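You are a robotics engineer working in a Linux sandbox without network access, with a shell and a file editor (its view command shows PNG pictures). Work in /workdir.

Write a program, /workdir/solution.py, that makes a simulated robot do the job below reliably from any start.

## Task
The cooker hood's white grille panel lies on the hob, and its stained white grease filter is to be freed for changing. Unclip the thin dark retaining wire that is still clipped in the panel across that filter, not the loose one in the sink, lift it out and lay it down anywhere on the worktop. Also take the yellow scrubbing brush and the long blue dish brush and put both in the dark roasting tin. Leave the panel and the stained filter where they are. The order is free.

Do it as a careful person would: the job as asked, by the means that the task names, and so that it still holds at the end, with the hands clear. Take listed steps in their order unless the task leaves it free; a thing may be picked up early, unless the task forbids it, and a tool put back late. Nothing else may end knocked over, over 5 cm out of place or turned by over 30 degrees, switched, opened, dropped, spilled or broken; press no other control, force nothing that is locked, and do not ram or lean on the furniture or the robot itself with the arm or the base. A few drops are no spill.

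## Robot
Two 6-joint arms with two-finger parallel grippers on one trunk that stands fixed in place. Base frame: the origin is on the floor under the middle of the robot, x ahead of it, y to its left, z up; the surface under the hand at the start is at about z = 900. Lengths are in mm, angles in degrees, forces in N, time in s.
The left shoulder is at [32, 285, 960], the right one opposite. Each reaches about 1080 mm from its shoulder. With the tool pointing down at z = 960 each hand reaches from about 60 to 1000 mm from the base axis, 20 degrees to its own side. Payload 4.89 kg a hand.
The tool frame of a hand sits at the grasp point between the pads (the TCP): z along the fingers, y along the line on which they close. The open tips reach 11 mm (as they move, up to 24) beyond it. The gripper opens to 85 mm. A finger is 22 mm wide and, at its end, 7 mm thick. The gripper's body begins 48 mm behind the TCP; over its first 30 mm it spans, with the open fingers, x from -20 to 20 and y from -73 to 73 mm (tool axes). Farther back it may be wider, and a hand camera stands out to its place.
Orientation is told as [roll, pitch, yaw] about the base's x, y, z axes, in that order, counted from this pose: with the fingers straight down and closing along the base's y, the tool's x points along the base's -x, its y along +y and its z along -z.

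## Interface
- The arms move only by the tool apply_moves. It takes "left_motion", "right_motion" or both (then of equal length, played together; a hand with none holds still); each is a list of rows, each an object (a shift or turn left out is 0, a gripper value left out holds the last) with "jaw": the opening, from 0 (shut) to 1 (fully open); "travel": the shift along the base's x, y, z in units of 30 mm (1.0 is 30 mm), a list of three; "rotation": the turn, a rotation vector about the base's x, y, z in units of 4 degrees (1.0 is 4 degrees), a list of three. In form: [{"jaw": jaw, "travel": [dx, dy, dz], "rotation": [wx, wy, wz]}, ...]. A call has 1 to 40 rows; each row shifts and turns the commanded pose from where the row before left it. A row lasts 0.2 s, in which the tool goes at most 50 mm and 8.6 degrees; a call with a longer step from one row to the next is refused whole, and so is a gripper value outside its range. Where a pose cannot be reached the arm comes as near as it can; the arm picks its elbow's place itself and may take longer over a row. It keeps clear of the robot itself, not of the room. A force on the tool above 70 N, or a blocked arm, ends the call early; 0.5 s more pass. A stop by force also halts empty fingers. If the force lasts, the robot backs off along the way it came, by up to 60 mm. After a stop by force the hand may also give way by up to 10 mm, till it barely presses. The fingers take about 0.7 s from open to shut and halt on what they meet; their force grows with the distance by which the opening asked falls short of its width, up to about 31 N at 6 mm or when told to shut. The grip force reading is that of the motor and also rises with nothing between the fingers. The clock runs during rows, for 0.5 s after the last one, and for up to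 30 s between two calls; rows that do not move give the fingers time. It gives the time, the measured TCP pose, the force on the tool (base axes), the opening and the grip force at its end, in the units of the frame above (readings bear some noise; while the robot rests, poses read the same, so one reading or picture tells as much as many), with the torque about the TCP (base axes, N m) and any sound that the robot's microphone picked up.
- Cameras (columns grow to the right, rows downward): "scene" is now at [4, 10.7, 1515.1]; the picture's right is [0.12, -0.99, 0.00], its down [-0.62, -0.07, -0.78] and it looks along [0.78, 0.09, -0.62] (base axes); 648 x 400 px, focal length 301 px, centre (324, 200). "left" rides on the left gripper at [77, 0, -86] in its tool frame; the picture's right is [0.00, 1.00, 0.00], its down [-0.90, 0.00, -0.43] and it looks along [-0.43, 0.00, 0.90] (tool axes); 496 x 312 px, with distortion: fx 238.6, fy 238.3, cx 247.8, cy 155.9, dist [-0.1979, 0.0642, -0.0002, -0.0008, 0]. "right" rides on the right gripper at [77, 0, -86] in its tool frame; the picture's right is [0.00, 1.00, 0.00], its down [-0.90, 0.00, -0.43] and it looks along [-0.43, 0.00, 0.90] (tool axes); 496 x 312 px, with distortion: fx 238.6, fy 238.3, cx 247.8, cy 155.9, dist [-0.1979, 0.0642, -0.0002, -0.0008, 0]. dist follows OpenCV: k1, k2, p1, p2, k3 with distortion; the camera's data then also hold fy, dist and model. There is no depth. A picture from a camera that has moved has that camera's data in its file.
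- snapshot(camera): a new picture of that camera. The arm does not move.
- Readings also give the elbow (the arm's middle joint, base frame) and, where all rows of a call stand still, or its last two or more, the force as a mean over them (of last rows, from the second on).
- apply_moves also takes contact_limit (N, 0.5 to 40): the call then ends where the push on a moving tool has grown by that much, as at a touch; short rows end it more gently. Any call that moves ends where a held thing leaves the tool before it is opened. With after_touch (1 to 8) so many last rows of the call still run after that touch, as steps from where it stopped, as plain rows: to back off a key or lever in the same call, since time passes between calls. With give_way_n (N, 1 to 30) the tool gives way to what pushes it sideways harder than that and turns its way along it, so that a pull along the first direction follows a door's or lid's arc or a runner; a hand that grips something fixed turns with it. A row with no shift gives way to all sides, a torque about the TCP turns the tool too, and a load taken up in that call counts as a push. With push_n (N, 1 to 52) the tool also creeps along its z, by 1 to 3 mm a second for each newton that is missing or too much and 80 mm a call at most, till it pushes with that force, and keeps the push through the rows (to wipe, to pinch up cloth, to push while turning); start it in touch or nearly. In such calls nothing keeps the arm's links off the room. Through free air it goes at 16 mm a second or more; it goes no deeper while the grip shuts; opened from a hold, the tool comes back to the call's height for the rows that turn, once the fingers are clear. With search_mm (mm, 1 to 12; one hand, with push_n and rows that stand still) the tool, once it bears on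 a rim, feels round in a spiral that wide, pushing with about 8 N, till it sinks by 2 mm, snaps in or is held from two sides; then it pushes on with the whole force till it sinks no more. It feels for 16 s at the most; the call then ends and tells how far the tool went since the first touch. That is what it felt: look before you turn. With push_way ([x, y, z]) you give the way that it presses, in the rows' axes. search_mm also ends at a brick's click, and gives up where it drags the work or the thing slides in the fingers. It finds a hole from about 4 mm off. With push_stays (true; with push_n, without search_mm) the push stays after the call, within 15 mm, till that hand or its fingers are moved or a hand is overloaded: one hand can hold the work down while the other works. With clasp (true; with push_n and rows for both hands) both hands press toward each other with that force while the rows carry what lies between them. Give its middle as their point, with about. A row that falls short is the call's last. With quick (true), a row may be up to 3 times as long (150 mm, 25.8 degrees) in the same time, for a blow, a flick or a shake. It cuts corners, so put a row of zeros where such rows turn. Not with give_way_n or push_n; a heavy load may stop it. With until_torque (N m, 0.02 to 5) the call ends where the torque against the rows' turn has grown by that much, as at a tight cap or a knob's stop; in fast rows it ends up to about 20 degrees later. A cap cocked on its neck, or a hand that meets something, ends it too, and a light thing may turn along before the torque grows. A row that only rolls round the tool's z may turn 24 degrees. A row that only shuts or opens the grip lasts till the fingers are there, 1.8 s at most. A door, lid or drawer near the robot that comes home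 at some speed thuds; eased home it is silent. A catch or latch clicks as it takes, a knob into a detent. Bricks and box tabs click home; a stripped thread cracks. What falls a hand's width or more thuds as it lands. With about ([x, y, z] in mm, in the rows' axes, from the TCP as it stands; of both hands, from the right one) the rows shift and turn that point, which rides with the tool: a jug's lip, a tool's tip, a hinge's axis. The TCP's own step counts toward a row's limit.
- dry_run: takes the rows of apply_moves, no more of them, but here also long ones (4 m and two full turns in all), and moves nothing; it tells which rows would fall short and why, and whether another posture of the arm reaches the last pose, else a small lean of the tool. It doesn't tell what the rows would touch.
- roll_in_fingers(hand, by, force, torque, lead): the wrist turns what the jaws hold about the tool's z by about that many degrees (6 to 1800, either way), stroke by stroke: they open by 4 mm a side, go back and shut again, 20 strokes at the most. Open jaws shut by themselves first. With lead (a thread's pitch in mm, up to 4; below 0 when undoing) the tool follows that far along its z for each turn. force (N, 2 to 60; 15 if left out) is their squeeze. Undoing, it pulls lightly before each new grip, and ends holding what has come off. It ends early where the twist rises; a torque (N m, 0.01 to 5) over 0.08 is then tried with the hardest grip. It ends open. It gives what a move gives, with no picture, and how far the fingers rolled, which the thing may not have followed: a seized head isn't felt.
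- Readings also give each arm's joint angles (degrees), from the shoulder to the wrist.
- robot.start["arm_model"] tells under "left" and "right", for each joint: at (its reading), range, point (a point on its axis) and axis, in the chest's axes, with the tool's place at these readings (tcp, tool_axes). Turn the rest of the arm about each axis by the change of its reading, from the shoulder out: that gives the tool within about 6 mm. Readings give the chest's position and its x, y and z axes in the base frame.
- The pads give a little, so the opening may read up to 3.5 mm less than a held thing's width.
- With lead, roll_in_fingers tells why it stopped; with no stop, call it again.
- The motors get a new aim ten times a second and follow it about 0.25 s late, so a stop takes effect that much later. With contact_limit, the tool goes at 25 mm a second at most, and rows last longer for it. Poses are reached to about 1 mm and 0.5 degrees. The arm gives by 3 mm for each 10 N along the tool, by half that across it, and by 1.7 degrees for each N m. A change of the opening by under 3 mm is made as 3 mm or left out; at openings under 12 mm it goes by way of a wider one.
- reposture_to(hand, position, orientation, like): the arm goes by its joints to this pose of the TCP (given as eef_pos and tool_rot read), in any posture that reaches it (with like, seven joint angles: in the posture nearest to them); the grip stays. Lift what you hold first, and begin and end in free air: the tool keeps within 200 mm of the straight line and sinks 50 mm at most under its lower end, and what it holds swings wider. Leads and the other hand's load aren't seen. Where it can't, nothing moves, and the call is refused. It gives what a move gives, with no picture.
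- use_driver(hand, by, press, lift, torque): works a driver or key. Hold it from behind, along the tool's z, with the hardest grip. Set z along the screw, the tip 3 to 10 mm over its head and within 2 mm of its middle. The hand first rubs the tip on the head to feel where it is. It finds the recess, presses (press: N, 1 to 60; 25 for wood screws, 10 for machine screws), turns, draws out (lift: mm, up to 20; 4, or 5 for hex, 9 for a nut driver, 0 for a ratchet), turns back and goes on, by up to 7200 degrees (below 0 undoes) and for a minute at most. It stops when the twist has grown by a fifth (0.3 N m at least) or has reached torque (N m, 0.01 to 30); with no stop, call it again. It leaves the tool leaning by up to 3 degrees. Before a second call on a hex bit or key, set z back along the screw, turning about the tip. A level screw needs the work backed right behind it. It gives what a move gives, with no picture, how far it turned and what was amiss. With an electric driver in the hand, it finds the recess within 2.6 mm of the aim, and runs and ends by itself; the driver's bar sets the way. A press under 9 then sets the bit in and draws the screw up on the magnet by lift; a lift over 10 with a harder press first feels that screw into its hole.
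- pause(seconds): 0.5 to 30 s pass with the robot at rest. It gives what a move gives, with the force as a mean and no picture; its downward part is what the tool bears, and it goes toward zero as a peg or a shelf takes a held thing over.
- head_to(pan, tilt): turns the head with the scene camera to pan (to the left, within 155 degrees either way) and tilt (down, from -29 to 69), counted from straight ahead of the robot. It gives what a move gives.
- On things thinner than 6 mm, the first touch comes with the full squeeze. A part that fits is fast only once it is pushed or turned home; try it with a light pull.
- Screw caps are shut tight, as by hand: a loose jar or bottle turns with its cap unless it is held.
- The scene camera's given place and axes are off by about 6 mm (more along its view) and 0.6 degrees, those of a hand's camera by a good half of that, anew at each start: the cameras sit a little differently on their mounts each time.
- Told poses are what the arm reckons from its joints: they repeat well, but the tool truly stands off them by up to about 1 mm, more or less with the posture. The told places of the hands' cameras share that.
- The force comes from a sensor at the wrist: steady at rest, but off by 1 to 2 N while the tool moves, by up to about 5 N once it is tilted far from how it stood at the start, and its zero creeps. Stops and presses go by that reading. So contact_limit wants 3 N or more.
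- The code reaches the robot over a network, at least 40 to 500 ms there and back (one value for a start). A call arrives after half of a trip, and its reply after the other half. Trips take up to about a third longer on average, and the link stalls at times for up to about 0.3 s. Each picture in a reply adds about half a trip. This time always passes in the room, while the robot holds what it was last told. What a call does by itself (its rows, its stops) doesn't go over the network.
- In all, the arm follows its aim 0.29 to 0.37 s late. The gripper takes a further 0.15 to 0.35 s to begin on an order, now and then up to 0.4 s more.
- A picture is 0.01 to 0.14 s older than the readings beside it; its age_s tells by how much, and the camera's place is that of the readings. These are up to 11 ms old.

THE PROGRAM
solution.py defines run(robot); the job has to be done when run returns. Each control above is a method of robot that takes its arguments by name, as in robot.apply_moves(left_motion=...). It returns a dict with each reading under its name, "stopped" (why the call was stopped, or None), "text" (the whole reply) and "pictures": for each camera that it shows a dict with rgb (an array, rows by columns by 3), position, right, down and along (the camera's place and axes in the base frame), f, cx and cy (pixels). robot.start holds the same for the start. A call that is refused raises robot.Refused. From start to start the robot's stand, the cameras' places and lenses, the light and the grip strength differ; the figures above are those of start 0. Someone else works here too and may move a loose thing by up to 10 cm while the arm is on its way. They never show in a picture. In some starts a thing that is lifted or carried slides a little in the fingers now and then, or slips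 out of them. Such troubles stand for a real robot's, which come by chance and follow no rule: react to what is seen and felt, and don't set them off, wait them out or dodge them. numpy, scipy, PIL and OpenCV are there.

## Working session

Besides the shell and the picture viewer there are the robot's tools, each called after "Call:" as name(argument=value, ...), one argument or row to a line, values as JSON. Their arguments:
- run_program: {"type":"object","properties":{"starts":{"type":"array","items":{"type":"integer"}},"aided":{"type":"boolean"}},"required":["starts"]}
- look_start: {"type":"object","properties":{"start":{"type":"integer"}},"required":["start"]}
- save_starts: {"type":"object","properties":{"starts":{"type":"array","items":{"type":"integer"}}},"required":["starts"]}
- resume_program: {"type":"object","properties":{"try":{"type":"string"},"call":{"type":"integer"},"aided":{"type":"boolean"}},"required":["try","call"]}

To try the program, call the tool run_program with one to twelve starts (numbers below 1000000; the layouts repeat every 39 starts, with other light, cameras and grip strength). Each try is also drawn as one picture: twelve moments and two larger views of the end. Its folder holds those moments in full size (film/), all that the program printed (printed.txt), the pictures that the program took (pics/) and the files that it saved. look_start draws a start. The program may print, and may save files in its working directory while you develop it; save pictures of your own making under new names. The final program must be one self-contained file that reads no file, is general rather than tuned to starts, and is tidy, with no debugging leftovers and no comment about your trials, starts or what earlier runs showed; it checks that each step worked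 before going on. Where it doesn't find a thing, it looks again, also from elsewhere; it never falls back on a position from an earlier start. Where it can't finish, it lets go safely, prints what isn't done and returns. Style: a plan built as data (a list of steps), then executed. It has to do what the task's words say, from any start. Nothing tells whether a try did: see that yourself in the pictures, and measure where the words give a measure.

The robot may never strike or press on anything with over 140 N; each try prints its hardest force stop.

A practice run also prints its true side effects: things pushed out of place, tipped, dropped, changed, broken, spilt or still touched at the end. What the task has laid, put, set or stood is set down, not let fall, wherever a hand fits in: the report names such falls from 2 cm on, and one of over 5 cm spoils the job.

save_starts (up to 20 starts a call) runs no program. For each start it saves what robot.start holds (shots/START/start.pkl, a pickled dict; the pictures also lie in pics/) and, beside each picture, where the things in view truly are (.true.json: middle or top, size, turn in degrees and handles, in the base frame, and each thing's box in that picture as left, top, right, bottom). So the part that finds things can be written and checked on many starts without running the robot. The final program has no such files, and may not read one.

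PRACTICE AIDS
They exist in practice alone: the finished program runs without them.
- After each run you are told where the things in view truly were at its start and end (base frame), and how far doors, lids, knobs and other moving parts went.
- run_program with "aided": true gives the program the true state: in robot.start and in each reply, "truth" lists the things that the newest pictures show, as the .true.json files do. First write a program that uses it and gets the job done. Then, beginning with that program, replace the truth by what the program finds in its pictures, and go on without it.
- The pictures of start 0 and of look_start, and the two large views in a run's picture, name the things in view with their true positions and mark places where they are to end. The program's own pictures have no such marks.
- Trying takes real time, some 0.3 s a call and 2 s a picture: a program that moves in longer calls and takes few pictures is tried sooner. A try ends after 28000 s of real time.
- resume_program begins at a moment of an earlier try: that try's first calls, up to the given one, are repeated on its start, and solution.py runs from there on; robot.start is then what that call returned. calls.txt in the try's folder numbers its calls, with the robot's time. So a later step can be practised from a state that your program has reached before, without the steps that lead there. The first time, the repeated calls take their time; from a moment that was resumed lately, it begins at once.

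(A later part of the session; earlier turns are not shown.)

Call:
run_program(
  starts=[2,3,4,5,6,7,8,9],
  aided=true,
)

```text
start 2: the program ran to its end; ended at 105 s after 74 calls; force stops 0; side effects: none; picture: runs/012_start2/film.png
truly, at the start (base frame, mm): hood grille panel middle [882.0, 0.0, 998.0], turned -90.0 degrees; scrubbing brush middle [837.0, -120.0, 991.0], turned 0.0 degrees; roasting tin middle [505.0, 200.0, 932.0], turned -90.0 degrees; dish brush middle [917.0, -167.0, 990.0], turned -92.0 degrees; front left knob middle [715.0, -262.0, 920.0], turned to 0.0 degrees (shut 0.0, open 170.0); oven mode dial middle [347.0, 142.0, 806.0], turned to 0.0 degrees (shut 0.0, open 270.0); retaining wire middle [861.0, 147.0, 954.0], turned -90.0 degrees
truly, at the end (base frame, mm): hood grille panel middle [882.0, 0.0, 998.0], turned -90.0 degrees; scrubbing brush middle [464.0, 210.0, 946.0], turned 90.0 degrees; roasting tin middle [505.0, 200.0, 932.0], turned -90.0 degrees; dish brush middle [561.0, 198.0, 924.0], turned -90.0 degrees; retaining wire middle [510.0, 688.0, 902.0], turned 1.0 degrees; front left knob middle [715.0, -262.0, 920.0], turned to 0.0 degrees (shut 0.0, open 170.0); oven temperature dial middle [347.0, -198.0, 806.0], turned to 0.0 degrees (shut 0.0, open 260.0)
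truly, parts that move: front left knob turns from 0 (shut) to 170 (open) degrees: 0 at the start, 0 to 0 on the way, 0 at the end; oven mode dial turns from 0 (shut) to 270 (open) degrees: 0 at the start, 0 to 0 on the way, 0 at the end; top drawer unit drawer slides from 0 (shut) to 475 (open) mm: 0 at the start, 0 to 0 on the way, 0 at the end; second drawer unit drawer slides from 0 (shut) to 475 (open) mm: 0 at the start, 0 to 0 on the way, 0 at the end; left slide bolt slides from 0 (shut) to 12 (open) mm: 0 at the start, 0 to 0 on the way, 0 at the end; right slide bolt slides from 0 (shut) to 12 (open) mm: 0 at the start, 0 to 0 on the way, 0 at the end; oven temperature dial turns from 0 (shut) to 260 (open) degrees: 0 at the start, 0 to 0 on the way, 0 at the end
4, 1028.0] [-0.1, -4.7, 0.0] F [0.4, 0.3, 0.7] M [-0.06, 0.07, -0.01] open 59.5 0.0 stop None []
jaw right t 84.5 [827.9, -120.4, 1028.1] [-0.1, -4.7, 0.0] F [0.3, -0.1, 1.1] M [-0.04, 0.07, -0.01] open 25.5 39.2 stop None []
 right t 85.6 [826.9, -120.3, 1043.8] [-0.1, -4.7, 0.0] F [0.8, 0.4, -2.0] M [-0.07, 0.11, -0.02] open 25.5 39.4 stop None []
         scrubbing brush [836.0, -120.0, 1006.0] 0.0 0 [964.0, 1049.0]
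 right t 87.3 [776.8, -119.1, 1083.5] [-0.1, -4.6, -0.1] F [0.3, 0.4, -1.5] M [-0.07, 0.04, -0.01] open 25.5 39.3 stop None []
         scrubbing brush [786.0, -119.0, 1046.0] 0.0 0 [1004.0, 1088.0]
 right t 89.5 [649.4, -0.7, 1089.9] [-0.1, -4.7, -0.1] F [0.4, 0.6, -0.7] M [-0.1, 0.08, -0.01] open 25.5 39.7 stop None []
         scrubbing brush [658.0, 0.0, 1053.0] 0.0 0 [1011.0, 1095.0]
 right t 93.0 [465.4, 199.6, 1089.7] [-0.2, -5.0, 89.8] F [0.0, -0.8, -0.9] M [0.1, 0.0, 0.0] open 25.5 39.2 stop None []
         scrubbing brush [465.0, 209.0, 1048.0] 90.0 1 [1005.0, 1090.0]
 right t 94.1 [465.4, 199.7, 1090.1] [-0.2, -5.0, 89.8] F [0.4, -0.3, -1.2] M [0.03, 0.06, 0.0] open 25.5 40.1 stop None []
         scrubbing brush [465.0, 209.0, 1048.0] 90.0 1 [1005.0, 1091.0]
 right t 96.2 [463.9, 200.4, 999.2] [-0.2, -5.0, 89.8] F [0.4, -0.4, -0.9] M [0.03, 0.05, 0.0] open 25.5 39.4 stop None []
         scrubbing brush [464.0, 209.0, 957.0] 90.0 1 [914.0, 1000.0]
touch right t 98.1 [464.1, 200.5, 989.0] [-0.2, -5.1, 89.8] F [-0.4, 0.0, -0.1] M [0.05, -0.06, -0.02] open 25.5 39.9 stop stopped in row 6 (right hand): the force on the tool changed by as much as was asked; the commanded pose now lies on the row's line, as far along as the tool got ["stopped in row 6 (right hand): the force on the tool changed by as much as was asked; the commanded pose now lies on the row's line, as far along as the tool got"]
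         scrubbing brush [464.0, 210.0, 947.0] 90.0 1 [904.0, 989.0]
jaw right t 99.5 [464.1, 200.5, 989.0] [-0.2, -5.0, 89.8] F [-0.4, 0.1, 0.4] M [-0.03, -0.07, -0.02] open 50.7 0.0 stop None []
         scrubbing brush [464.0, 210.0, 946.0] 90.0 0 [904.0, 988.0]
 right t 101.6 [464.2, 189.2, 1108.2] [-0.2, -5.0, 89.8] F [-0.2, 0.6, -0.2] M [-0.09, -0.04, -0.03] open 50.7 0.0 stop None []
 right t 105.1 [500.4, -250.2, 1200.4] [0.3, 0.1, -0.1] F [0.4, 0.3, -0.3] M [-0.06, 0.07, -0.01] open 50.7 0.2 stop None []
 right t 105.1 [500.4, -250.2, 1200.4] [0.3, 0.1, -0.1] F [0.4, 0.3, -0.3] M [-0.06, 0.07, -0.01] open 50.7 0.2 stop None ['taken']

start 3: the program ran to its end; ended at 104 s after 74 calls; force stops 0; side effects: none; picture: runs/012_start3/film.png
truly, at the start (base frame, mm): hood grille panel middle [882.0, -50.0, 998.0], turned -90.0 degrees; scrubbing brush middle [837.0, -170.0, 991.0], turned 0.0 degrees; roasting tin middle [505.0, 150.0, 932.0], turned -90.0 degrees; dish brush middle [917.0, -217.0, 990.0], turned -92.0 degrees; oven mode dial middle [347.0, 92.0, 806.0], turned to 0.0 degrees (shut 0.0, open 270.0)
truly, at the end (base frame, mm): hood grille panel middle [882.0, -50.0, 998.0], turned -90.0 degrees; scrubbing brush middle [465.0, 159.0, 946.0], turned 91.0 degrees; roasting tin middle [505.0, 150.0, 932.0], turned -90.0 degrees; dish brush middle [561.0, 149.0, 924.0], turned -90.0 degrees; retaining wire middle [510.0, 651.0, 902.0], turned 0.0 degrees; oven temperature dial middle [347.0, -248.0, 806.0], turned to 0.0 degrees (shut 0.0, open 260.0)
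truly, parts that move: oven mode dial turns from 0 (shut) to 270 (open) degrees: 0 at the start, 0 to 0 on the way, 0 at the end; front left knob turns from 0 (shut) to 170 (open) degrees: 0 at the start, 0 to 0 on the way, 0 at the end; oven temperature dial turns from 0 (shut) to 260 (open) degrees: 0 at the start, 0 to 0 on the way, 0 at the end; top drawer unit drawer slides from 0 (shut) to 475 (open) mm: 0 at the start, 0 to 0 on the way, 0 at the end; second drawer unit drawer slides from 0 (shut) to 475 (open) mm: 0 at the start, 0 to 0 on the way, 0 at the end; left slide bolt slides from 0 (shut) to 12 (open) mm: 0 at the start, 0 to 0 on the way, 0 at the end
0.9] M [-0.06, -0.06, 0.01] open 59.7 0.1 stop None []
 right t 81.7 [827.3, -170.1, 1027.5] [0.1, 0.1, -0.3] F [0.4, 0.0, 0.9] M [0.01, 0.06, 0.01] open 59.7 0.1 stop None []
jaw right t 83.3 [827.4, -170.2, 1027.6] [0.1, 0.0, -0.3] F [0.0, 0.0, 0.9] M [-0.01, 0.02, 0.02] open 25.6 22.7 stop None []
 right t 84.7 [826.8, -170.1, 1044.3] [0.1, 0.0, -0.3] F [0.1, 0.0, -1.3] M [0.01, 0.02, -0.01] open 25.6 22.8 stop None []
         scrubbing brush [836.0, -170.0, 1007.0] 0.0 0 [965.0, 1049.0]
 right t 86.4 [776.9, -169.5, 1083.1] [0.1, 0.0, -0.3] F [-0.2, 0.3, -0.8] M [-0.02, -0.02, 0.02] open 25.6 23.1 stop None []
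         scrubbing brush [786.0, -170.0, 1046.0] 0.0 0 [1004.0, 1089.0]
 right t 88.6 [649.7, -50.2, 1090.8] [0.1, 0.0, -0.4] F [-0.8, 0.0, -0.5] M [-0.01, -0.11, -0.01] open 25.6 22.8 stop None []
         scrubbing brush [659.0, -50.0, 1054.0] 0.0 0 [1012.0, 1096.0]
 right t 92.0 [465.7, 150.4, 1088.7] [-0.2, 0.1, 89.8] F [-0.5, -0.2, -0.5] M [0.04, -0.06, 0.02] open 25.6 22.2 stop None []
         scrubbing brush [466.0, 159.0, 1052.0] 90.0 1 [1010.0, 1094.0]
 right t 93.0 [464.8, 149.5, 1090.8] [-0.2, 0.1, 90.3] F [-0.5, 0.3, -0.6] M [-0.03, -0.07, 0.0] open 25.6 22.9 stop None []
         scrubbing brush [465.0, 158.0, 1054.0] 91.0 1 [1012.0, 1096.0]
 right t 95.2 [465.0, 150.3, 999.1] [-0.2, 0.1, 90.3] F [0.2, 0.3, -0.3] M [-0.03, 0.03, 0.01] open 25.6 23.2 stop None []
         scrubbing brush [465.0, 159.0, 962.0] 91.0 0 [920.0, 1005.0]
touch right t 97.3 [465.1, 150.4, 983.1] [-0.2, 0.1, 90.3] F [0.3, 0.4, 1.3] M [-0.03, 0.03, 0.04] open 25.6 23.3 stop stopped in row 8 (right hand): the force on the tool changed by as much as was asked; the commanded pose now lies on the row's line, as far along as the tool got ["stopped in row 8 (right hand): the force on the tool changed by as much as was asked; the commanded pose now lies on the row's line, as far along as the tool got"]
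         scrubbing brush [465.0, 159.0, 946.0] 91.0 0 [904.0, 988.0]
jaw right t 98.8 [465.1, 150.4, 983.1] [-0.2, 0.1, 90.3] F [0.2, 0.3, 0.6] M [-0.04, 0.04, 0.03] open 50.7 0.1 stop None []
 right t 100.7 [464.7, 150.3, 1103.7] [-0.2, 0.0, 90.3] F [-0.1, -0.3, 0.5] M [0.05, -0.01, 0.02] open 50.7 0.1 stop None []
 right t 104.2 [499.5, -249.9, 1199.2] [0.2, 0.1, -0.3] F [-0.1, 0.1, 1.3] M [0.01, 0.01, -0.01] open 50.7 0.0 stop None []
 right t 104.2 [499.5, -249.9, 1199.2] [0.2, 0.1, -0.3] F [-0.1, 0.1, 1.3] M [0.01, 0.01, -0.01] open 50.7 0.0 stop None ['taken']

start 4: the program ran to its end; ended at 136 s after 74 calls; force stops 0; side effects: none; picture: runs/012_start4/film.png
truly, at the start (base frame, mm): hood grille panel middle [932.0, 0.0, 998.0], turned -90.0 degrees; scrubbing brush middle [887.0, -120.0, 991.0], turned 0.0 degrees; roasting tin middle [555.0, 200.0, 932.0], turned -90.0 degrees; dish brush middle [967.0, -167.0, 990.0], turned -92.0 degrees; oven mode dial middle [397.0, 142.0, 806.0], turned to 0.0 degrees (shut 0.0, open 270.0)
truly, at the end (base frame, mm): hood grille panel middle [932.0, 0.0, 998.0], turned -90.0 degrees; scrubbing brush middle [515.0, 210.0, 946.0], turned 90.0 degrees; roasting tin middle [555.0, 200.0, 932.0], turned -90.0 degrees; dish brush middle [614.0, 199.0, 924.0], turned -91.0 degrees; retaining wire middle [560.0, 738.0, 902.0], turned 0.0 degrees; front left knob middle [765.0, -262.0, 920.0], turned to 0.0 degrees (shut 0.0, open 170.0); oven temperature dial middle [397.0, -198.0, 806.0], turned to 0.0 degrees (shut 0.0, open 260.0)
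truly, parts that move: oven mode dial turns from 0 (shut) to 270 (open) degrees: 0 at the start, 0 to 0 on the way, 0 at the end; front left knob turns from 0 (shut) to 170 (open) degrees: 0 at the start, 0 to 0 on the way, 0 at the end; oven temperature dial turns from 0 (shut) to 260 (open) degrees: 0 at the start, 0 to 0 on the way, 0 at the end; top drawer unit drawer slides from 0 (shut) to 475 (open) mm: 0 at the start, 0 to 0 on the way, 0 at the end; second drawer unit drawer slides from 0 (shut) to 475 (open) mm: 0 at the start, 0 to 0 on the way, 0 at the end; left slide bolt slides from 0 (shut) to 12 (open) mm: 0 at the start, 0 to 0 on the way, 0 at the end; right slide bolt slides from 0 (shut) to 12 (open) mm: 0 at the start, 0 to 0 on the way, 0 at the end
.01] open 59.6 0.0 stop None []
jaw right t 107.9 [875.4, -119.7, 1027.5] [0.0, -9.9, 0.1] F [-0.3, -0.1, 1.2] M [-0.03, -0.03, 0.0] open 25.6 27.9 stop None []
 right t 109.5 [876.5, -120.5, 1043.7] [0.0, -9.8, 0.1] F [-0.1, 0.7, -1.1] M [-0.1, 0.03, -0.01] open 25.6 27.6 stop None []
         scrubbing brush [887.0, -121.0, 1007.0] 0.0 0 [965.0, 1049.0]
 right t 111.6 [825.6, -119.6, 1083.9] [-0.1, -9.8, 0.1] F [-0.3, 0.5, -0.5] M [-0.05, 0.03, -0.01] open 25.6 28.0 stop None []
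         scrubbing brush [837.0, -120.0, 1047.0] 0.0 0 [1005.0, 1089.0]
 right t 114.8 [700.7, 0.2, 1090.2] [-0.1, -9.9, 0.1] F [0.4, 0.6, -0.7] M [-0.08, 0.09, 0.01] open 25.6 28.0 stop None []
         scrubbing brush [712.0, 0.0, 1053.0] 0.0 0 [1011.0, 1096.0]
 right t 119.1 [514.9, 200.4, 1091.0] [0.2, -9.9, 89.7] F [-0.2, 0.2, -2.3] M [0.01, 0.01, -0.02] open 25.6 27.2 stop None []
         scrubbing brush [515.0, 211.0, 1054.0] 90.0 0 [1012.0, 1096.0]
 right t 121.0 [515.0, 200.0, 1089.8] [0.2, -9.9, 89.6] F [0.0, 0.2, -2.2] M [-0.01, 0.03, -0.02] open 25.6 28.0 stop None []
         scrubbing brush [515.0, 211.0, 1053.0] 90.0 0 [1011.0, 1095.0]
 right t 123.3 [515.1, 200.0, 999.5] [-0.2, -9.8, 89.7] F [-0.7, 0.4, -1.7] M [-0.06, -0.07, -0.02] open 25.6 28.2 stop None []
         scrubbing brush [516.0, 210.0, 963.0] 90.0 0 [920.0, 1005.0]
touch right t 125.9 [514.7, 199.8, 982.9] [-0.1, -9.9, 89.7] F [-0.2, 0.2, -0.3] M [0.05, 0.02, -0.02] open 25.6 27.9 stop stopped in row 8 (right hand): the force on the tool changed by as much as was asked; the commanded pose now lies on the row's line, as far along as the tool got ["stopped in row 8 (right hand): the force on the tool changed by as much as was asked; the commanded pose now lies on the row's line, as far along as the tool got"]
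         scrubbing brush [515.0, 210.0, 946.0] 90.0 0 [904.0, 988.0]
         dish brush [614.0, 199.0, 924.0] -91.0 3 [902.0, 945.0]
jaw right t 128.4 [514.7, 199.8, 982.9] [-0.1, -9.9, 89.7] F [-0.3, 0.2, -0.2] M [-0.01, 0.0, -0.02] open 50.8 0.0 stop None []
         dish brush [614.0, 199.0, 924.0] -91.0 4 [902.0, 945.0]
 right t 130.9 [514.7, 179.1, 1101.7] [-0.2, -9.9, 89.7] F [-0.2, 0.6, -0.8] M [-0.07, 0.01, -0.03] open 50.8 0.1 stop None []
 right t 135.3 [500.1, -250.0, 1200.4] [0.5, 0.0, 0.1] F [-0.2, 0.8, -0.2] M [-0.13, 0.0, 0.0] open 50.8 0.2 stop None []
 right t 135.3 [500.1, -250.0, 1200.4] [0.5, 0.0, 0.1] F [-0.2, 0.8, -0.2] M [-0.13, 0.0, 0.0] open 50.8 0.2 stop None ['taken']

start 5: the program ran to its end; ended at 149 s after 76 calls; force stops 0; side effects: none; picture: runs/012_start5/film.png
truly, at the start (base frame, mm): hood grille panel middle [882.0, 0.0, 998.0], turned -90.0 degrees; scrubbing brush middle [837.0, -120.0, 991.0], turned 0.0 degrees; roasting tin middle [505.0, 200.0, 932.0], turned -90.0 degrees; dish brush middle [917.0, -167.0, 990.0], turned -92.0 degrees; oven mode dial middle [347.0, 142.0, 806.0], turned to 0.0 degrees (shut 0.0, open 270.0); retaining wire middle [861.0, 147.0, 954.0], turned -90.0 degrees
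truly, at the end (base frame, mm): hood grille panel middle [882.0, 0.0, 998.0], turned -90.0 degrees; scrubbing brush middle [465.0, 209.0, 946.0], turned 90.0 degrees; roasting tin middle [505.0, 200.0, 932.0], turned -90.0 degrees; dish brush middle [932.0, -160.0, 969.0], turned -99.0 degrees; retaining wire middle [510.0, 688.0, 902.0], turned 0.0 degrees; front left knob middle [715.0, -262.0, 920.0], turned to 0.0 degrees (shut 0.0, open 170.0); oven temperature dial middle [347.0, -198.0, 806.0], turned to 0.0 degrees (shut 0.0, open 260.0)
truly, parts that move: oven mode dial turns from 0 (shut) to 270 (open) degrees: 0 at the start, 0 to 0 on the way, 0 at the end; front left knob turns from 0 (shut) to 170 (open) degrees: 0 at the start, 0 to 0 on the way, 0 at the end; top drawer unit drawer slides from 0 (shut) to 475 (open) mm: 0 at the start, 0 to 0 on the way, 0 at the end; second drawer unit drawer slides from 0 (shut) to 475 (open) mm: 0 at the start, 0 to 0 on the way, 0 at the end; left slide bolt slides from 0 (shut) to 12 (open) mm: 0 at the start, 0 to 0 on the way, 0 at the end; oven temperature dial turns from 0 (shut) to 260 (open) degrees: 0 at the start, 0 to 0 on the way, 0 at the end
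6] [0.0, -4.9, -12.2] F [0.2, 0.2, 0.7] M [-0.03, 0.02, 0.0] open 60.0 0.1 stop None []
jaw right t 119.7 [801.9, -77.9, 1028.5] [0.0, -4.9, -12.2] F [0.1, 0.5, 0.9] M [-0.03, 0.01, 0.0] open 25.5 27.9 stop None []
 right t 121.3 [802.8, -78.1, 1043.6] [0.0, -4.9, -12.2] F [-0.6, -0.2, -1.5] M [0.02, -0.08, -0.03] open 25.5 27.5 stop None []
         scrubbing brush [812.0, -80.0, 1006.0] -12.0 0 [964.0, 1048.0]
 right t 123.5 [752.1, -78.1, 1084.6] [0.0, -4.9, -12.2] F [-0.1, -0.2, -1.0] M [0.03, 0.01, 0.0] open 25.5 27.8 stop None []
         scrubbing brush [761.0, -80.0, 1042.0] -12.0 1 [998.0, 1085.0]
 right t 126.6 [649.7, -0.6, 1089.6] [0.0, -4.9, -12.2] F [-0.4, 0.2, -0.7] M [-0.04, -0.03, 0.01] open 25.5 27.7 stop None []
         scrubbing brush [659.0, -3.0, 1047.0] -12.0 1 [1003.0, 1090.0]
 right t 131.4 [465.5, 201.1, 1089.2] [-0.1, -5.1, 89.8] F [0.6, -0.2, -1.8] M [0.02, 0.09, -0.01] open 25.5 28.2 stop None []
         scrubbing brush [465.0, 211.0, 1046.0] 90.0 1 [1003.0, 1090.0]
 right t 133.5 [464.7, 200.1, 1090.6] [-0.1, -5.1, 89.8] F [0.1, 0.0, -1.5] M [-0.02, 0.02, -0.02] open 25.5 28.0 stop None []
         scrubbing brush [464.0, 209.0, 1048.0] 90.0 1 [1004.0, 1091.0]
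 right t 136.0 [465.1, 200.0, 1000.1] [-0.1, -5.1, 89.8] F [0.4, 0.0, -1.2] M [-0.01, 0.07, 0.0] open 25.5 28.0 stop None []
         scrubbing brush [465.0, 209.0, 957.0] 90.0 1 [914.0, 1001.0]
touch right t 138.3 [465.0, 199.7, 989.9] [-0.2, -5.3, 89.8] F [0.5, -0.1, -0.1] M [0.1, 0.05, -0.01] open 25.5 27.7 stop stopped in row 6 (right hand): the force on the tool changed by as much as was asked; the commanded pose now lies on the row's line, as far along as the tool got ["stopped in row 6 (right hand): the force on the tool changed by as much as was asked; the commanded pose now lies on the row's line, as far along as the tool got"]
         scrubbing brush [465.0, 209.0, 947.0] 90.0 1 [904.0, 990.0]
jaw right t 140.9 [465.0, 199.7, 989.9] [-0.2, -5.3, 89.8] F [0.4, -0.2, 0.6] M [0.0, 0.05, 0.0] open 50.7 0.0 stop None []
         scrubbing brush [465.0, 209.0, 946.0] 90.0 0 [904.0, 988.0]
 right t 143.3 [464.9, 189.1, 1108.7] [-0.2, -5.3, 89.8] F [-0.5, 0.0, 0.0] M [-0.01, -0.07, -0.01] open 50.7 0.1 stop None []
 right t 147.8 [499.8, -250.2, 1199.7] [0.2, 0.4, 0.3] F [0.1, 0.4, -0.1] M [-0.06, 0.04, -0.01] open 50.7 0.0 stop None []
 right t 147.8 [499.8, -250.2, 1199.7] [0.2, 0.4, 0.3] F [0.1, 0.4, -0.1] M [-0.06, 0.04, -0.01] open 50.7 0.0 stop None ['taken']

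start 6: the program ran to its end; ended at 120 s after 74 calls; force stops 0; side effects: none; picture: runs/012_start6/film.png
truly, at the start (base frame, mm): hood grille panel middle [882.0, -50.0, 998.0], turned -90.0 degrees; scrubbing brush middle [837.0, -170.0, 991.0], turned 0.0 degrees; roasting tin middle [505.0, 150.0, 932.0], turned -90.0 degrees; dish brush middle [917.0, -217.0, 990.0], turned -92.0 degrees; front left knob middle [715.0, -312.0, 920.0], turned to 0.0 degrees (shut 0.0, open 170.0); oven mode dial middle [347.0, 92.0, 806.0], turned to 0.0 degrees (shut 0.0, open 270.0); oven temperature dial middle [347.0, -248.0, 806.0], turned to 0.0 degrees (shut 0.0, open 260.0)
truly, at the end (base frame, mm): hood grille panel middle [882.0, -50.0, 998.0], turned -90.0 degrees; scrubbing brush middle [465.0, 159.0, 946.0], turned 90.0 degrees; roasting tin middle [505.0, 150.0, 932.0], turned -90.0 degrees; dish brush middle [565.0, 148.0, 924.0], turned -90.0 degrees; retaining wire middle [510.0, 650.0, 902.0], turned 0.0 degrees; oven temperature dial middle [347.0, -248.0, 806.0], turned to 0.0 degrees (shut 0.0, open 260.0)
truly, parts that move: front left knob turns from 0 (shut) to 170 (open) degrees: 0 at the start, 0 to 0 on the way, 0 at the end; oven mode dial turns from 0 (shut) to 270 (open) degrees: 0 at the start, 0 to 0 on the way, 0 at the end; oven temperature dial turns from 0 (shut) to 260 (open) degrees: 0 at the start, 0 to 0 on the way, 0 at the end; top drawer unit drawer slides from 0 (shut) to 475 (open) mm: 0 at the start, 0 to 0 on the way, 0 at the end; second drawer unit drawer slides from 0 (shut) to 475 (open) mm: 0 at the start, 0 to 0 on the way, 0 at the end; left slide bolt slides from 0 (shut)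 to 12 (open) mm: 0 at the start, 0 to 0 on the way, 0 at the end
 [-0.1, 0.1, -0.1] F [-0.1, -0.4, 0.1] M [0.06, -0.01, 0.0] open 59.1 0.0 stop None []
jaw right t 96.7 [827.1, -169.9, 1027.5] [-0.1, 0.1, -0.1] F [0.3, -1.0, 0.1] M [0.1, 0.02, 0.01] open 25.7 31.7 stop None []
 right t 98.2 [827.6, -170.0, 1043.6] [-0.1, 0.1, -0.1] F [0.4, -0.4, -2.4] M [0.05, 0.06, -0.02] open 25.7 31.7 stop None []
         scrubbing brush [837.0, -170.0, 1007.0] 0.0 0 [965.0, 1049.0]
 right t 100.0 [777.1, -169.9, 1084.3] [-0.1, 0.1, -0.1] F [0.3, -0.2, -1.8] M [0.04, 0.06, -0.02] open 25.7 31.9 stop None []
         scrubbing brush [787.0, -170.0, 1048.0] 0.0 0 [1006.0, 1090.0]
 right t 102.7 [649.2, -50.4, 1089.9] [-0.1, 0.1, -0.1] F [0.3, -0.2, -1.0] M [0.03, 0.04, -0.01] open 25.7 32.0 stop None []
         scrubbing brush [659.0, -50.0, 1053.0] 0.0 0 [1011.0, 1095.0]
 right t 106.6 [464.7, 150.2, 1090.3] [-0.2, 0.1, 89.7] F [0.4, -0.2, -1.8] M [0.03, 0.06, -0.01] open 25.7 31.6 stop None []
         scrubbing brush [465.0, 159.0, 1047.0] 90.0 2 [1002.0, 1091.0]
 right t 108.1 [464.8, 150.2, 1089.8] [-0.2, 0.1, 90.1] F [0.8, -0.1, -2.0] M [0.01, 0.11, -0.01] open 25.7 31.5 stop None []
         scrubbing brush [465.0, 159.0, 1046.0] 90.0 2 [1002.0, 1090.0]
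 right t 110.2 [465.6, 150.2, 999.4] [-0.2, 0.1, 90.1] F [-0.2, -0.2, -1.1] M [0.02, -0.02, 0.01] open 25.7 32.1 stop None []
         scrubbing brush [466.0, 159.0, 956.0] 90.0 2 [911.0, 1000.0]
touch right t 112.1 [465.5, 150.1, 991.1] [-0.2, -0.3, 90.1] F [0.4, -0.1, -0.3] M [0.08, 0.01, -0.02] open 25.7 32.1 stop stopped in row 6 (right hand): the force on the tool changed by as much as was asked; the commanded pose now lies on the row's line, as far along as the tool got ["stopped in row 6 (right hand): the force on the tool changed by as much as was asked; the commanded pose now lies on the row's line, as far along as the tool got"]
         scrubbing brush [465.0, 159.0, 948.0] 90.0 1 [904.0, 991.0]
jaw right t 114.0 [465.5, 149.8, 991.1] [-0.2, 0.2, 90.1] F [0.1, -0.1, 0.2] M [0.02, 0.02, 0.01] open 50.8 0.2 stop None []
         scrubbing brush [465.0, 159.0, 946.0] 90.0 0 [904.0, 988.0]
 right t 116.1 [465.4, 150.0, 1111.0] [-0.2, 0.2, 90.1] F [0.3, -0.3, -0.7] M [0.05, 0.04, -0.01] open 50.8 0.0 stop None []
 right t 120.0 [499.7, -250.9, 1199.7] [0.1, -0.3, -0.1] F [-0.2, 0.4, -0.2] M [-0.06, -0.02, -0.01] open 50.8 0.0 stop None []
 right t 120.0 [499.7, -250.9, 1199.7] [0.1, -0.3, -0.1] F [-0.2, 0.4, -0.2] M [-0.06, -0.02, -0.01] open 50.8 0.0 stop None ['taken']

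start 7: the program ran to its end; ended at 104 s after 74 calls; force stops 0; side effects: dish brush was let fall 3 cm into its place; picture: runs/012_start7/film.png
truly, at the start (base frame, mm): hood grille panel middle [932.0, 0.0, 998.0], turned -90.0 degrees; scrubbing brush middle [887.0, -120.0, 991.0], turned 0.0 degrees; roasting tin middle [555.0, 200.0, 932.0], turned -90.0 degrees; dish brush middle [967.0, -167.0, 990.0], turned -92.0 degrees; oven temperature dial middle [397.0, -198.0, 806.0], turned to 0.0 degrees (shut 0.0, open 260.0); oven mode dial middle [397.0, 142.0, 806.0], turned to 0.0 degrees (shut 0.0, open 270.0)
truly, at the end (base frame, mm): hood grille panel middle [932.0, 0.0, 998.0], turned -90.0 degrees; scrubbing brush middle [864.0, -117.0, 991.0], turned 0.0 degrees; roasting tin middle [555.0, 200.0, 932.0], turned -90.0 degrees; dish brush middle [983.0, -162.0, 969.0], turned -100.0 degrees; retaining wire middle [559.0, 737.0, 902.0], turned 0.0 degrees; front left knob middle [765.0, -262.0, 920.0], turned to 0.0 degrees (shut 0.0, open 170.0); oven temperature dial middle [397.0, -198.0, 806.0], turned to 0.0 degrees (shut 0.0, open 260.0); front right knob middle [843.0, -262.0, 920.0], turned to 0.0 degrees (shut 0.0, open 170.0)
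truly, parts that move: oven temperature dial turns from 0 (shut) to 260 (open) degrees: 0 at the start, 0 to 0 on the way, 0 at the end; oven mode dial turns from 0 (shut) to 270 (open) degrees: 0 at the start, 0 to 0 on the way, 0 at the end; top drawer unit drawer slides from 0 (shut) to 475 (open) mm: 0 at the start, 0 to 0 on the way, 0 at the end; second drawer unit drawer slides from 0 (shut) to 475 (open) mm: 0 at the start, 0 to 0 on the way, 0 at the end; left slide bolt slides from 0 (shut) to 12 (open) mm: 0 at the start, 0 to 0 on the way, 0 at the end; front left knob turns from 0 (shut) to 170 (open) degrees: 0 at the start, 0 to 0 on the way, 0 at the end; front right knob turns from 0 (shut) to 170 (open) degrees: 0 at the start, 0 to 0 on the way, 0 at the end
ht t 73.6 [569.2, 197.1, 1040.3] [20.0, -7.9, -90.1] F [0.8, -0.5, -0.2] M [0.05, 0.08, 0.0] open 38.1 0.0 stop None []
 right t 77.0 [649.1, -100.6, 1129.9] [0.3, 0.0, 0.2] F [-0.2, 0.8, 0.0] M [-0.12, 0.0, -0.01] open 59.8 0.0 stop None []
lean 10
 right t 79.0 [861.3, -119.1, 1112.0] [-0.4, -9.9, 0.2] F [-0.1, -0.9, -0.4] M [0.12, -0.03, 0.04] open 59.8 0.1 stop None []
 right t 80.9 [875.0, -120.8, 1029.3] [-0.4, -10.0, 0.1] F [-1.0, -0.8, 0.3] M [0.11, -0.11, 0.02] open 59.8 0.1 stop None []
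jaw right t 82.7 [875.1, -120.8, 1029.1] [-0.4, -10.0, 0.2] F [-0.5, -0.7, 0.2] M [0.14, -0.05, 0.05] open 25.5 23.1 stop None []
         scrubbing brush [886.0, -121.0, 991.0] 0.0 1 [949.0, 1033.0]
 right t 83.7 [874.8, -120.2, 1043.5] [-0.4, -9.9, 0.2] F [0.0, -0.3, -1.3] M [0.03, 0.02, 0.0] open 25.5 23.7 stop None []
         scrubbing brush [886.0, -120.0, 1005.0] 0.0 1 [963.0, 1048.0]
 right t 85.4 [828.4, -120.0, 1082.7] [-0.4, -10.0, 0.1] F [0.4, -0.6, 0.0] M [0.09, 0.08, 0.0] open 0.0 17.3 stop stopped in row 5 (right hand): the held thing left the tool; the commanded pose is now the measured one ['stopped in row 5 (right hand): the held thing left the tool; the commanded pose is now the measured one']
         scrubbing brush [864.0, -117.0, 991.0] 0.0 0 [949.0, 1033.0]
         dish brush [983.0, -162.0, 969.0] -100.0 1 [948.0, 991.0]
 right t 87.7 [700.1, -0.1, 1089.7] [-0.5, -10.0, 0.1] F [0.3, -0.5, -0.2] M [0.07, 0.05, 0.02] open 0.0 17.5 stop None []
 right t 91.1 [515.3, 200.2, 1090.3] [-0.1, -10.0, 89.9] F [-0.3, 0.0, 0.0] M [-0.01, -0.03, 0.0] open 0.0 17.4 stop None []
 right t 92.0 [515.4, 199.9, 1089.3] [-0.1, -10.0, 89.8] F [-0.5, -0.4, 0.1] M [0.03, -0.05, -0.01] open 0.0 17.8 stop None []
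 right t 93.9 [514.6, 200.0, 1000.6] [-0.1, -10.0, 89.8] F [-0.2, -0.2, 0.7] M [0.01, -0.02, 0.0] open 0.0 17.8 stop None []
touch right t 96.9 [514.7, 200.3, 965.3] [0.0, -10.0, 89.8] F [-0.2, -0.3, 0.4] M [0.01, 0.02, 0.01] open 0.0 17.3 stop None []
jaw right t 98.7 [514.7, 200.3, 965.3] [0.0, -10.0, 90.1] F [-0.2, 0.1, 0.4] M [-0.03, -0.02, 0.03] open 51.4 0.1 stop None []
 right t 100.6 [514.3, 178.8, 1083.6] [-0.1, -10.0, 90.1] F [-0.5, 0.1, -0.4] M [0.0, -0.05, -0.01] open 51.4 0.0 stop None []
 right t 103.9 [500.1, -249.7, 1200.6] [0.5, 0.2, -0.2] F [-0.2, 0.4, -0.5] M [-0.07, -0.01, 0.0] open 51.4 0.1 stop None []
 right t 103.9 [500.1, -249.7, 1200.6] [0.5, 0.2, -0.2] F [-0.2, 0.4, -0.5] M [-0.07, -0.01, 0.0] open 51.4 0.1 stop None ['taken']

start 8: the program ran to its end; ended at 123 s after 74 calls; force stops 0; side effects: none; picture: runs/012_start8/film.png
truly, at the start (base frame, mm): hood grille panel middle [882.0, 0.0, 998.0], turned -90.0 degrees; scrubbing brush middle [837.0, -120.0, 991.0], turned 0.0 degrees; roasting tin middle [505.0, 200.0, 932.0], turned -90.0 degrees; dish brush middle [917.0, -167.0, 990.0], turned -92.0 degrees; oven mode dial middle [347.0, 142.0, 806.0], turned to 0.0 degrees (shut 0.0, open 270.0)
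truly, at the end (base frame, mm): hood grille panel middle [882.0, 0.0, 998.0], turned -90.0 degrees; scrubbing brush middle [464.0, 211.0, 946.0], turned 90.0 degrees; roasting tin middle [505.0, 200.0, 932.0], turned -90.0 degrees; dish brush middle [564.0, 197.0, 924.0], turned -90.0 degrees; retaining wire middle [510.0, 689.0, 902.0], turned 0.0 degrees; oven temperature dial middle [347.0, -198.0, 806.0], turned to 0.0 degrees (shut 0.0, open 260.0)
truly, parts that move: oven mode dial turns from 0 (shut) to 270 (open) degrees: 0 at the start, 0 to 0 on the way, 0 at the end; top drawer unit drawer slides from 0 (shut) to 475 (open) mm: 0 at the start, 0 to 0 on the way, 0 at the end; second drawer unit drawer slides from 0 (shut) to 475 (open) mm: 0 at the start, 0 to 0 on the way, 0 at the end; left slide bolt slides from 0 (shut) to 12 (open) mm: 0 at the start, 0 to 0 on the way, 0 at the end; oven temperature dial turns from 0 (shut) to 260 (open) degrees: 0 at the start, 0 to 0 on the way, 0 at the end
 [817.4, -121.5, 1027.6] [0.1, -5.2, -0.2] F [0.3, 0.1, 0.6] M [-0.02, 0.04, 0.01] open 59.7 0.0 stop None []
jaw right t 98.2 [817.4, -121.4, 1027.6] [0.1, -5.2, -0.2] F [0.8, 0.7, 0.9] M [-0.06, 0.1, 0.01] open 25.7 34.0 stop None []
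 right t 99.8 [818.3, -121.4, 1043.9] [0.1, -5.1, -0.2] F [0.4, -0.1, -0.8] M [0.0, 0.08, 0.01] open 25.7 34.2 stop None []
         scrubbing brush [829.0, -121.0, 1007.0] 0.0 0 [965.0, 1049.0]
 right t 101.7 [767.7, -121.0, 1083.9] [0.1, -5.2, -0.2] F [0.4, -0.4, -0.7] M [0.03, 0.08, 0.01] open 25.7 33.8 stop None []
         scrubbing brush [779.0, -121.0, 1047.0] 0.0 0 [1005.0, 1089.0]
 right t 104.4 [649.8, 0.7, 1090.0] [0.1, -5.2, -0.2] F [0.5, -0.4, -0.7] M [0.05, 0.08, 0.03] open 25.7 33.2 stop None []
         scrubbing brush [660.0, 1.0, 1050.0] 0.0 1 [1006.0, 1093.0]
 right t 108.3 [465.2, 198.9, 1089.9] [-0.2, -5.0, 90.0] F [0.8, -0.2, -1.1] M [0.01, 0.08, 0.01] open 25.7 34.0 stop None []
         scrubbing brush [465.0, 209.0, 1050.0] 90.0 1 [1006.0, 1093.0]
 right t 109.9 [465.6, 200.7, 1090.7] [-0.2, -5.0, 90.0] F [1.1, 0.0, -1.0] M [-0.02, 0.15, 0.01] open 25.7 33.5 stop None []
         scrubbing brush [466.0, 211.0, 1050.0] 90.0 1 [1007.0, 1094.0]
 right t 112.2 [465.1, 199.9, 999.5] [-0.2, -5.0, 90.0] F [0.7, 0.2, -0.6] M [-0.06, 0.11, 0.03] open 25.7 34.0 stop None []
         scrubbing brush [465.0, 210.0, 959.0] 90.0 1 [916.0, 1003.0]
touch right t 114.4 [464.3, 200.2, 987.4] [-0.2, -5.1, 89.9] F [0.6, 0.4, 0.4] M [0.06, 0.05, 0.02] open 25.7 34.0 stop stopped in row 7 (right hand): the force on the tool changed by as much as was asked; the commanded pose now lies on the row's line, as far along as the tool got ["stopped in row 7 (right hand): the force on the tool changed by as much as was asked; the commanded pose now lies on the row's line, as far along as the tool got"]
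         scrubbing brush [464.0, 211.0, 947.0] 90.0 1 [904.0, 990.0]
jaw right t 116.5 [464.3, 200.3, 987.5] [-0.2, -5.1, 90.0] F [0.6, 0.1, 0.6] M [-0.03, 0.09, 0.03] open 50.8 0.0 stop None []
         scrubbing brush [464.0, 211.0, 946.0] 90.0 0 [904.0, 988.0]
 right t 118.8 [464.6, 188.5, 1106.9] [-0.2, -5.1, 90.0] F [0.9, 0.2, -0.4] M [-0.04, 0.12, 0.03] open 50.8 0.1 stop None []
 right t 122.7 [499.4, -249.1, 1200.4] [0.3, 0.1, 0.0] F [0.9, 0.0, 0.4] M [-0.02, 0.11, 0.02] open 50.8 0.2 stop None []
 right t 122.7 [499.4, -249.1, 1200.4] [0.3, 0.1, 0.0] F [0.9, 0.0, 0.4] M [-0.02, 0.11, 0.02] open 50.8 0.2 stop None ['taken']

start 9: the program ran to its end; ended at 110 s after 76 calls; force stops 0; side effects: none; picture: runs/012_start9/film.png
truly, at the start (base frame, mm): hood grille panel middle [882.0, -50.0, 998.0], turned -90.0 degrees; scrubbing brush middle [837.0, -170.0, 991.0], turned 0.0 degrees; roasting tin middle [505.0, 150.0, 932.0], turned -90.0 degrees; dish brush middle [917.0, -217.0, 990.0], turned -92.0 degrees; oven temperature dial middle [347.0, -248.0, 806.0], turned to 0.0 degrees (shut 0.0, open 260.0)
truly, at the end (base frame, mm): hood grille panel middle [882.0, -50.0, 998.0], turned -90.0 degrees; scrubbing brush middle [466.0, 160.0, 946.0], turned 90.0 degrees; roasting tin middle [505.0, 150.0, 932.0], turned -90.0 degrees; dish brush middle [562.0, 149.0, 924.0], turned -90.0 degrees; retaining wire middle [511.0, 651.0, 902.0], turned 0.0 degrees; oven temperature dial middle [347.0, -248.0, 806.0], turned to 0.0 degrees (shut 0.0, open 260.0)
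truly, parts that move: oven temperature dial turns from 0 (shut) to 260 (open) degrees: 0 at the start, 0 to 0 on the way, 0 at the end; top drawer unit drawer slides from 0 (shut) to 475 (open) mm: 0 at the start, 0 to 0 on the way, 0 at the end; second drawer unit drawer slides from 0 (shut) to 475 (open) mm: 0 at the start, 0 to 0 on the way, 0 at the end; left slide bolt slides from 0 (shut) to 12 (open) mm: 0 at the start, 0 to 0 on the way, 0 at the end; oven mode dial turns from 0 (shut) to 270 (open) degrees: 0 at the start, 0 to 0 on the way, 0 at the end
]
lean 0
 right t 86.6 [827.1, -170.4, 1113.8] [-0.4, 0.0, 0.1] F [0.3, -0.5, -0.3] M [0.07, 0.04, 0.03] open 59.5 0.0 stop None []
 right t 88.5 [827.0, -169.2, 1029.3] [-0.4, 0.0, 0.1] F [0.3, 0.0, 0.5] M [-0.01, 0.03, 0.04] open 59.5 0.0 stop None []
jaw right t 90.3 [827.1, -169.5, 1029.3] [-0.4, -0.1, 0.1] F [0.5, 0.1, 0.7] M [-0.09, 0.07, 0.04] open 25.5 23.5 stop None []
 right t 91.4 [826.8, -169.4, 1043.3] [-0.4, -0.1, 0.1] F [0.3, 0.2, -1.3] M [-0.03, 0.04, 0.0] open 25.5 24.0 stop None []
         scrubbing brush [836.0, -170.0, 1005.0] 0.0 0 [963.0, 1047.0]
 right t 93.0 [776.7, -170.3, 1084.3] [-0.4, -0.1, 0.1] F [0.4, -0.4, -1.6] M [0.07, 0.05, 0.01] open 25.5 24.0 stop None []
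         scrubbing brush [786.0, -171.0, 1046.0] 0.0 0 [1004.0, 1088.0]
 right t 95.2 [649.9, -49.9, 1089.2] [-0.4, -0.1, 0.1] F [0.2, -0.3, -1.2] M [0.06, 0.02, 0.01] open 25.5 23.9 stop None []
         scrubbing brush [660.0, -50.0, 1051.0] 0.0 0 [1009.0, 1093.0]
 right t 98.6 [465.0, 149.9, 1090.4] [0.2, -0.1, 90.1] F [0.7, -0.2, -1.2] M [0.03, 0.1, 0.03] open 25.5 24.4 stop None []
         scrubbing brush [466.0, 159.0, 1052.0] 90.0 0 [1010.0, 1094.0]
 right t 99.5 [465.3, 149.6, 1090.4] [0.2, -0.1, 90.1] F [0.3, -0.1, -0.9] M [0.02, 0.03, 0.03] open 25.5 23.5 stop None []
 right t 101.6 [465.5, 150.7, 999.7] [0.2, -0.2, 90.1] F [0.3, -0.1, -1.0] M [0.0, 0.03, 0.03] open 25.5 24.2 stop None []
         scrubbing brush [466.0, 160.0, 962.0] 90.0 0 [919.0, 1004.0]
touch right t 103.7 [465.7, 150.8, 984.1] [0.2, -0.2, 90.1] F [0.7, -0.2, 0.4] M [0.03, 0.06, 0.04] open 25.5 23.6 stop stopped in row 8 (right hand): the force on the tool changed by as much as was asked; the commanded pose now lies on the row's line, as far along as the tool got ["stopped in row 8 (right hand): the force on the tool changed by as much as was asked; the commanded pose now lies on the row's line, as far along as the tool got"]
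         scrubbing brush [466.0, 160.0, 946.0] 90.0 0 [904.0, 988.0]
jaw right t 105.1 [465.7, 150.8, 984.2] [0.2, -0.2, 90.1] F [0.3, -0.4, -0.1] M [0.07, 0.03, 0.02] open 50.7 0.1 stop None []
 right t 106.9 [465.2, 150.5, 1104.4] [0.1, -0.2, 90.1] F [0.2, -0.2, -0.3] M [0.02, 0.03, 0.01] open 50.7 0.1 stop None []
 right t 110.3 [500.4, -250.1, 1200.5] [0.2, 0.0, -0.1] F [0.4, 0.0, 0.1] M [-0.02, 0.06, 0.01] open 50.7 0.0 stop None []
 right t 110.3 [500.4, -250.1, 1200.5] [0.2, 0.0, -0.1] F [0.4, 0.0, 0.1] M [-0.02, 0.06, 0.01] open 50.7 0.0 stop None ['taken']
```

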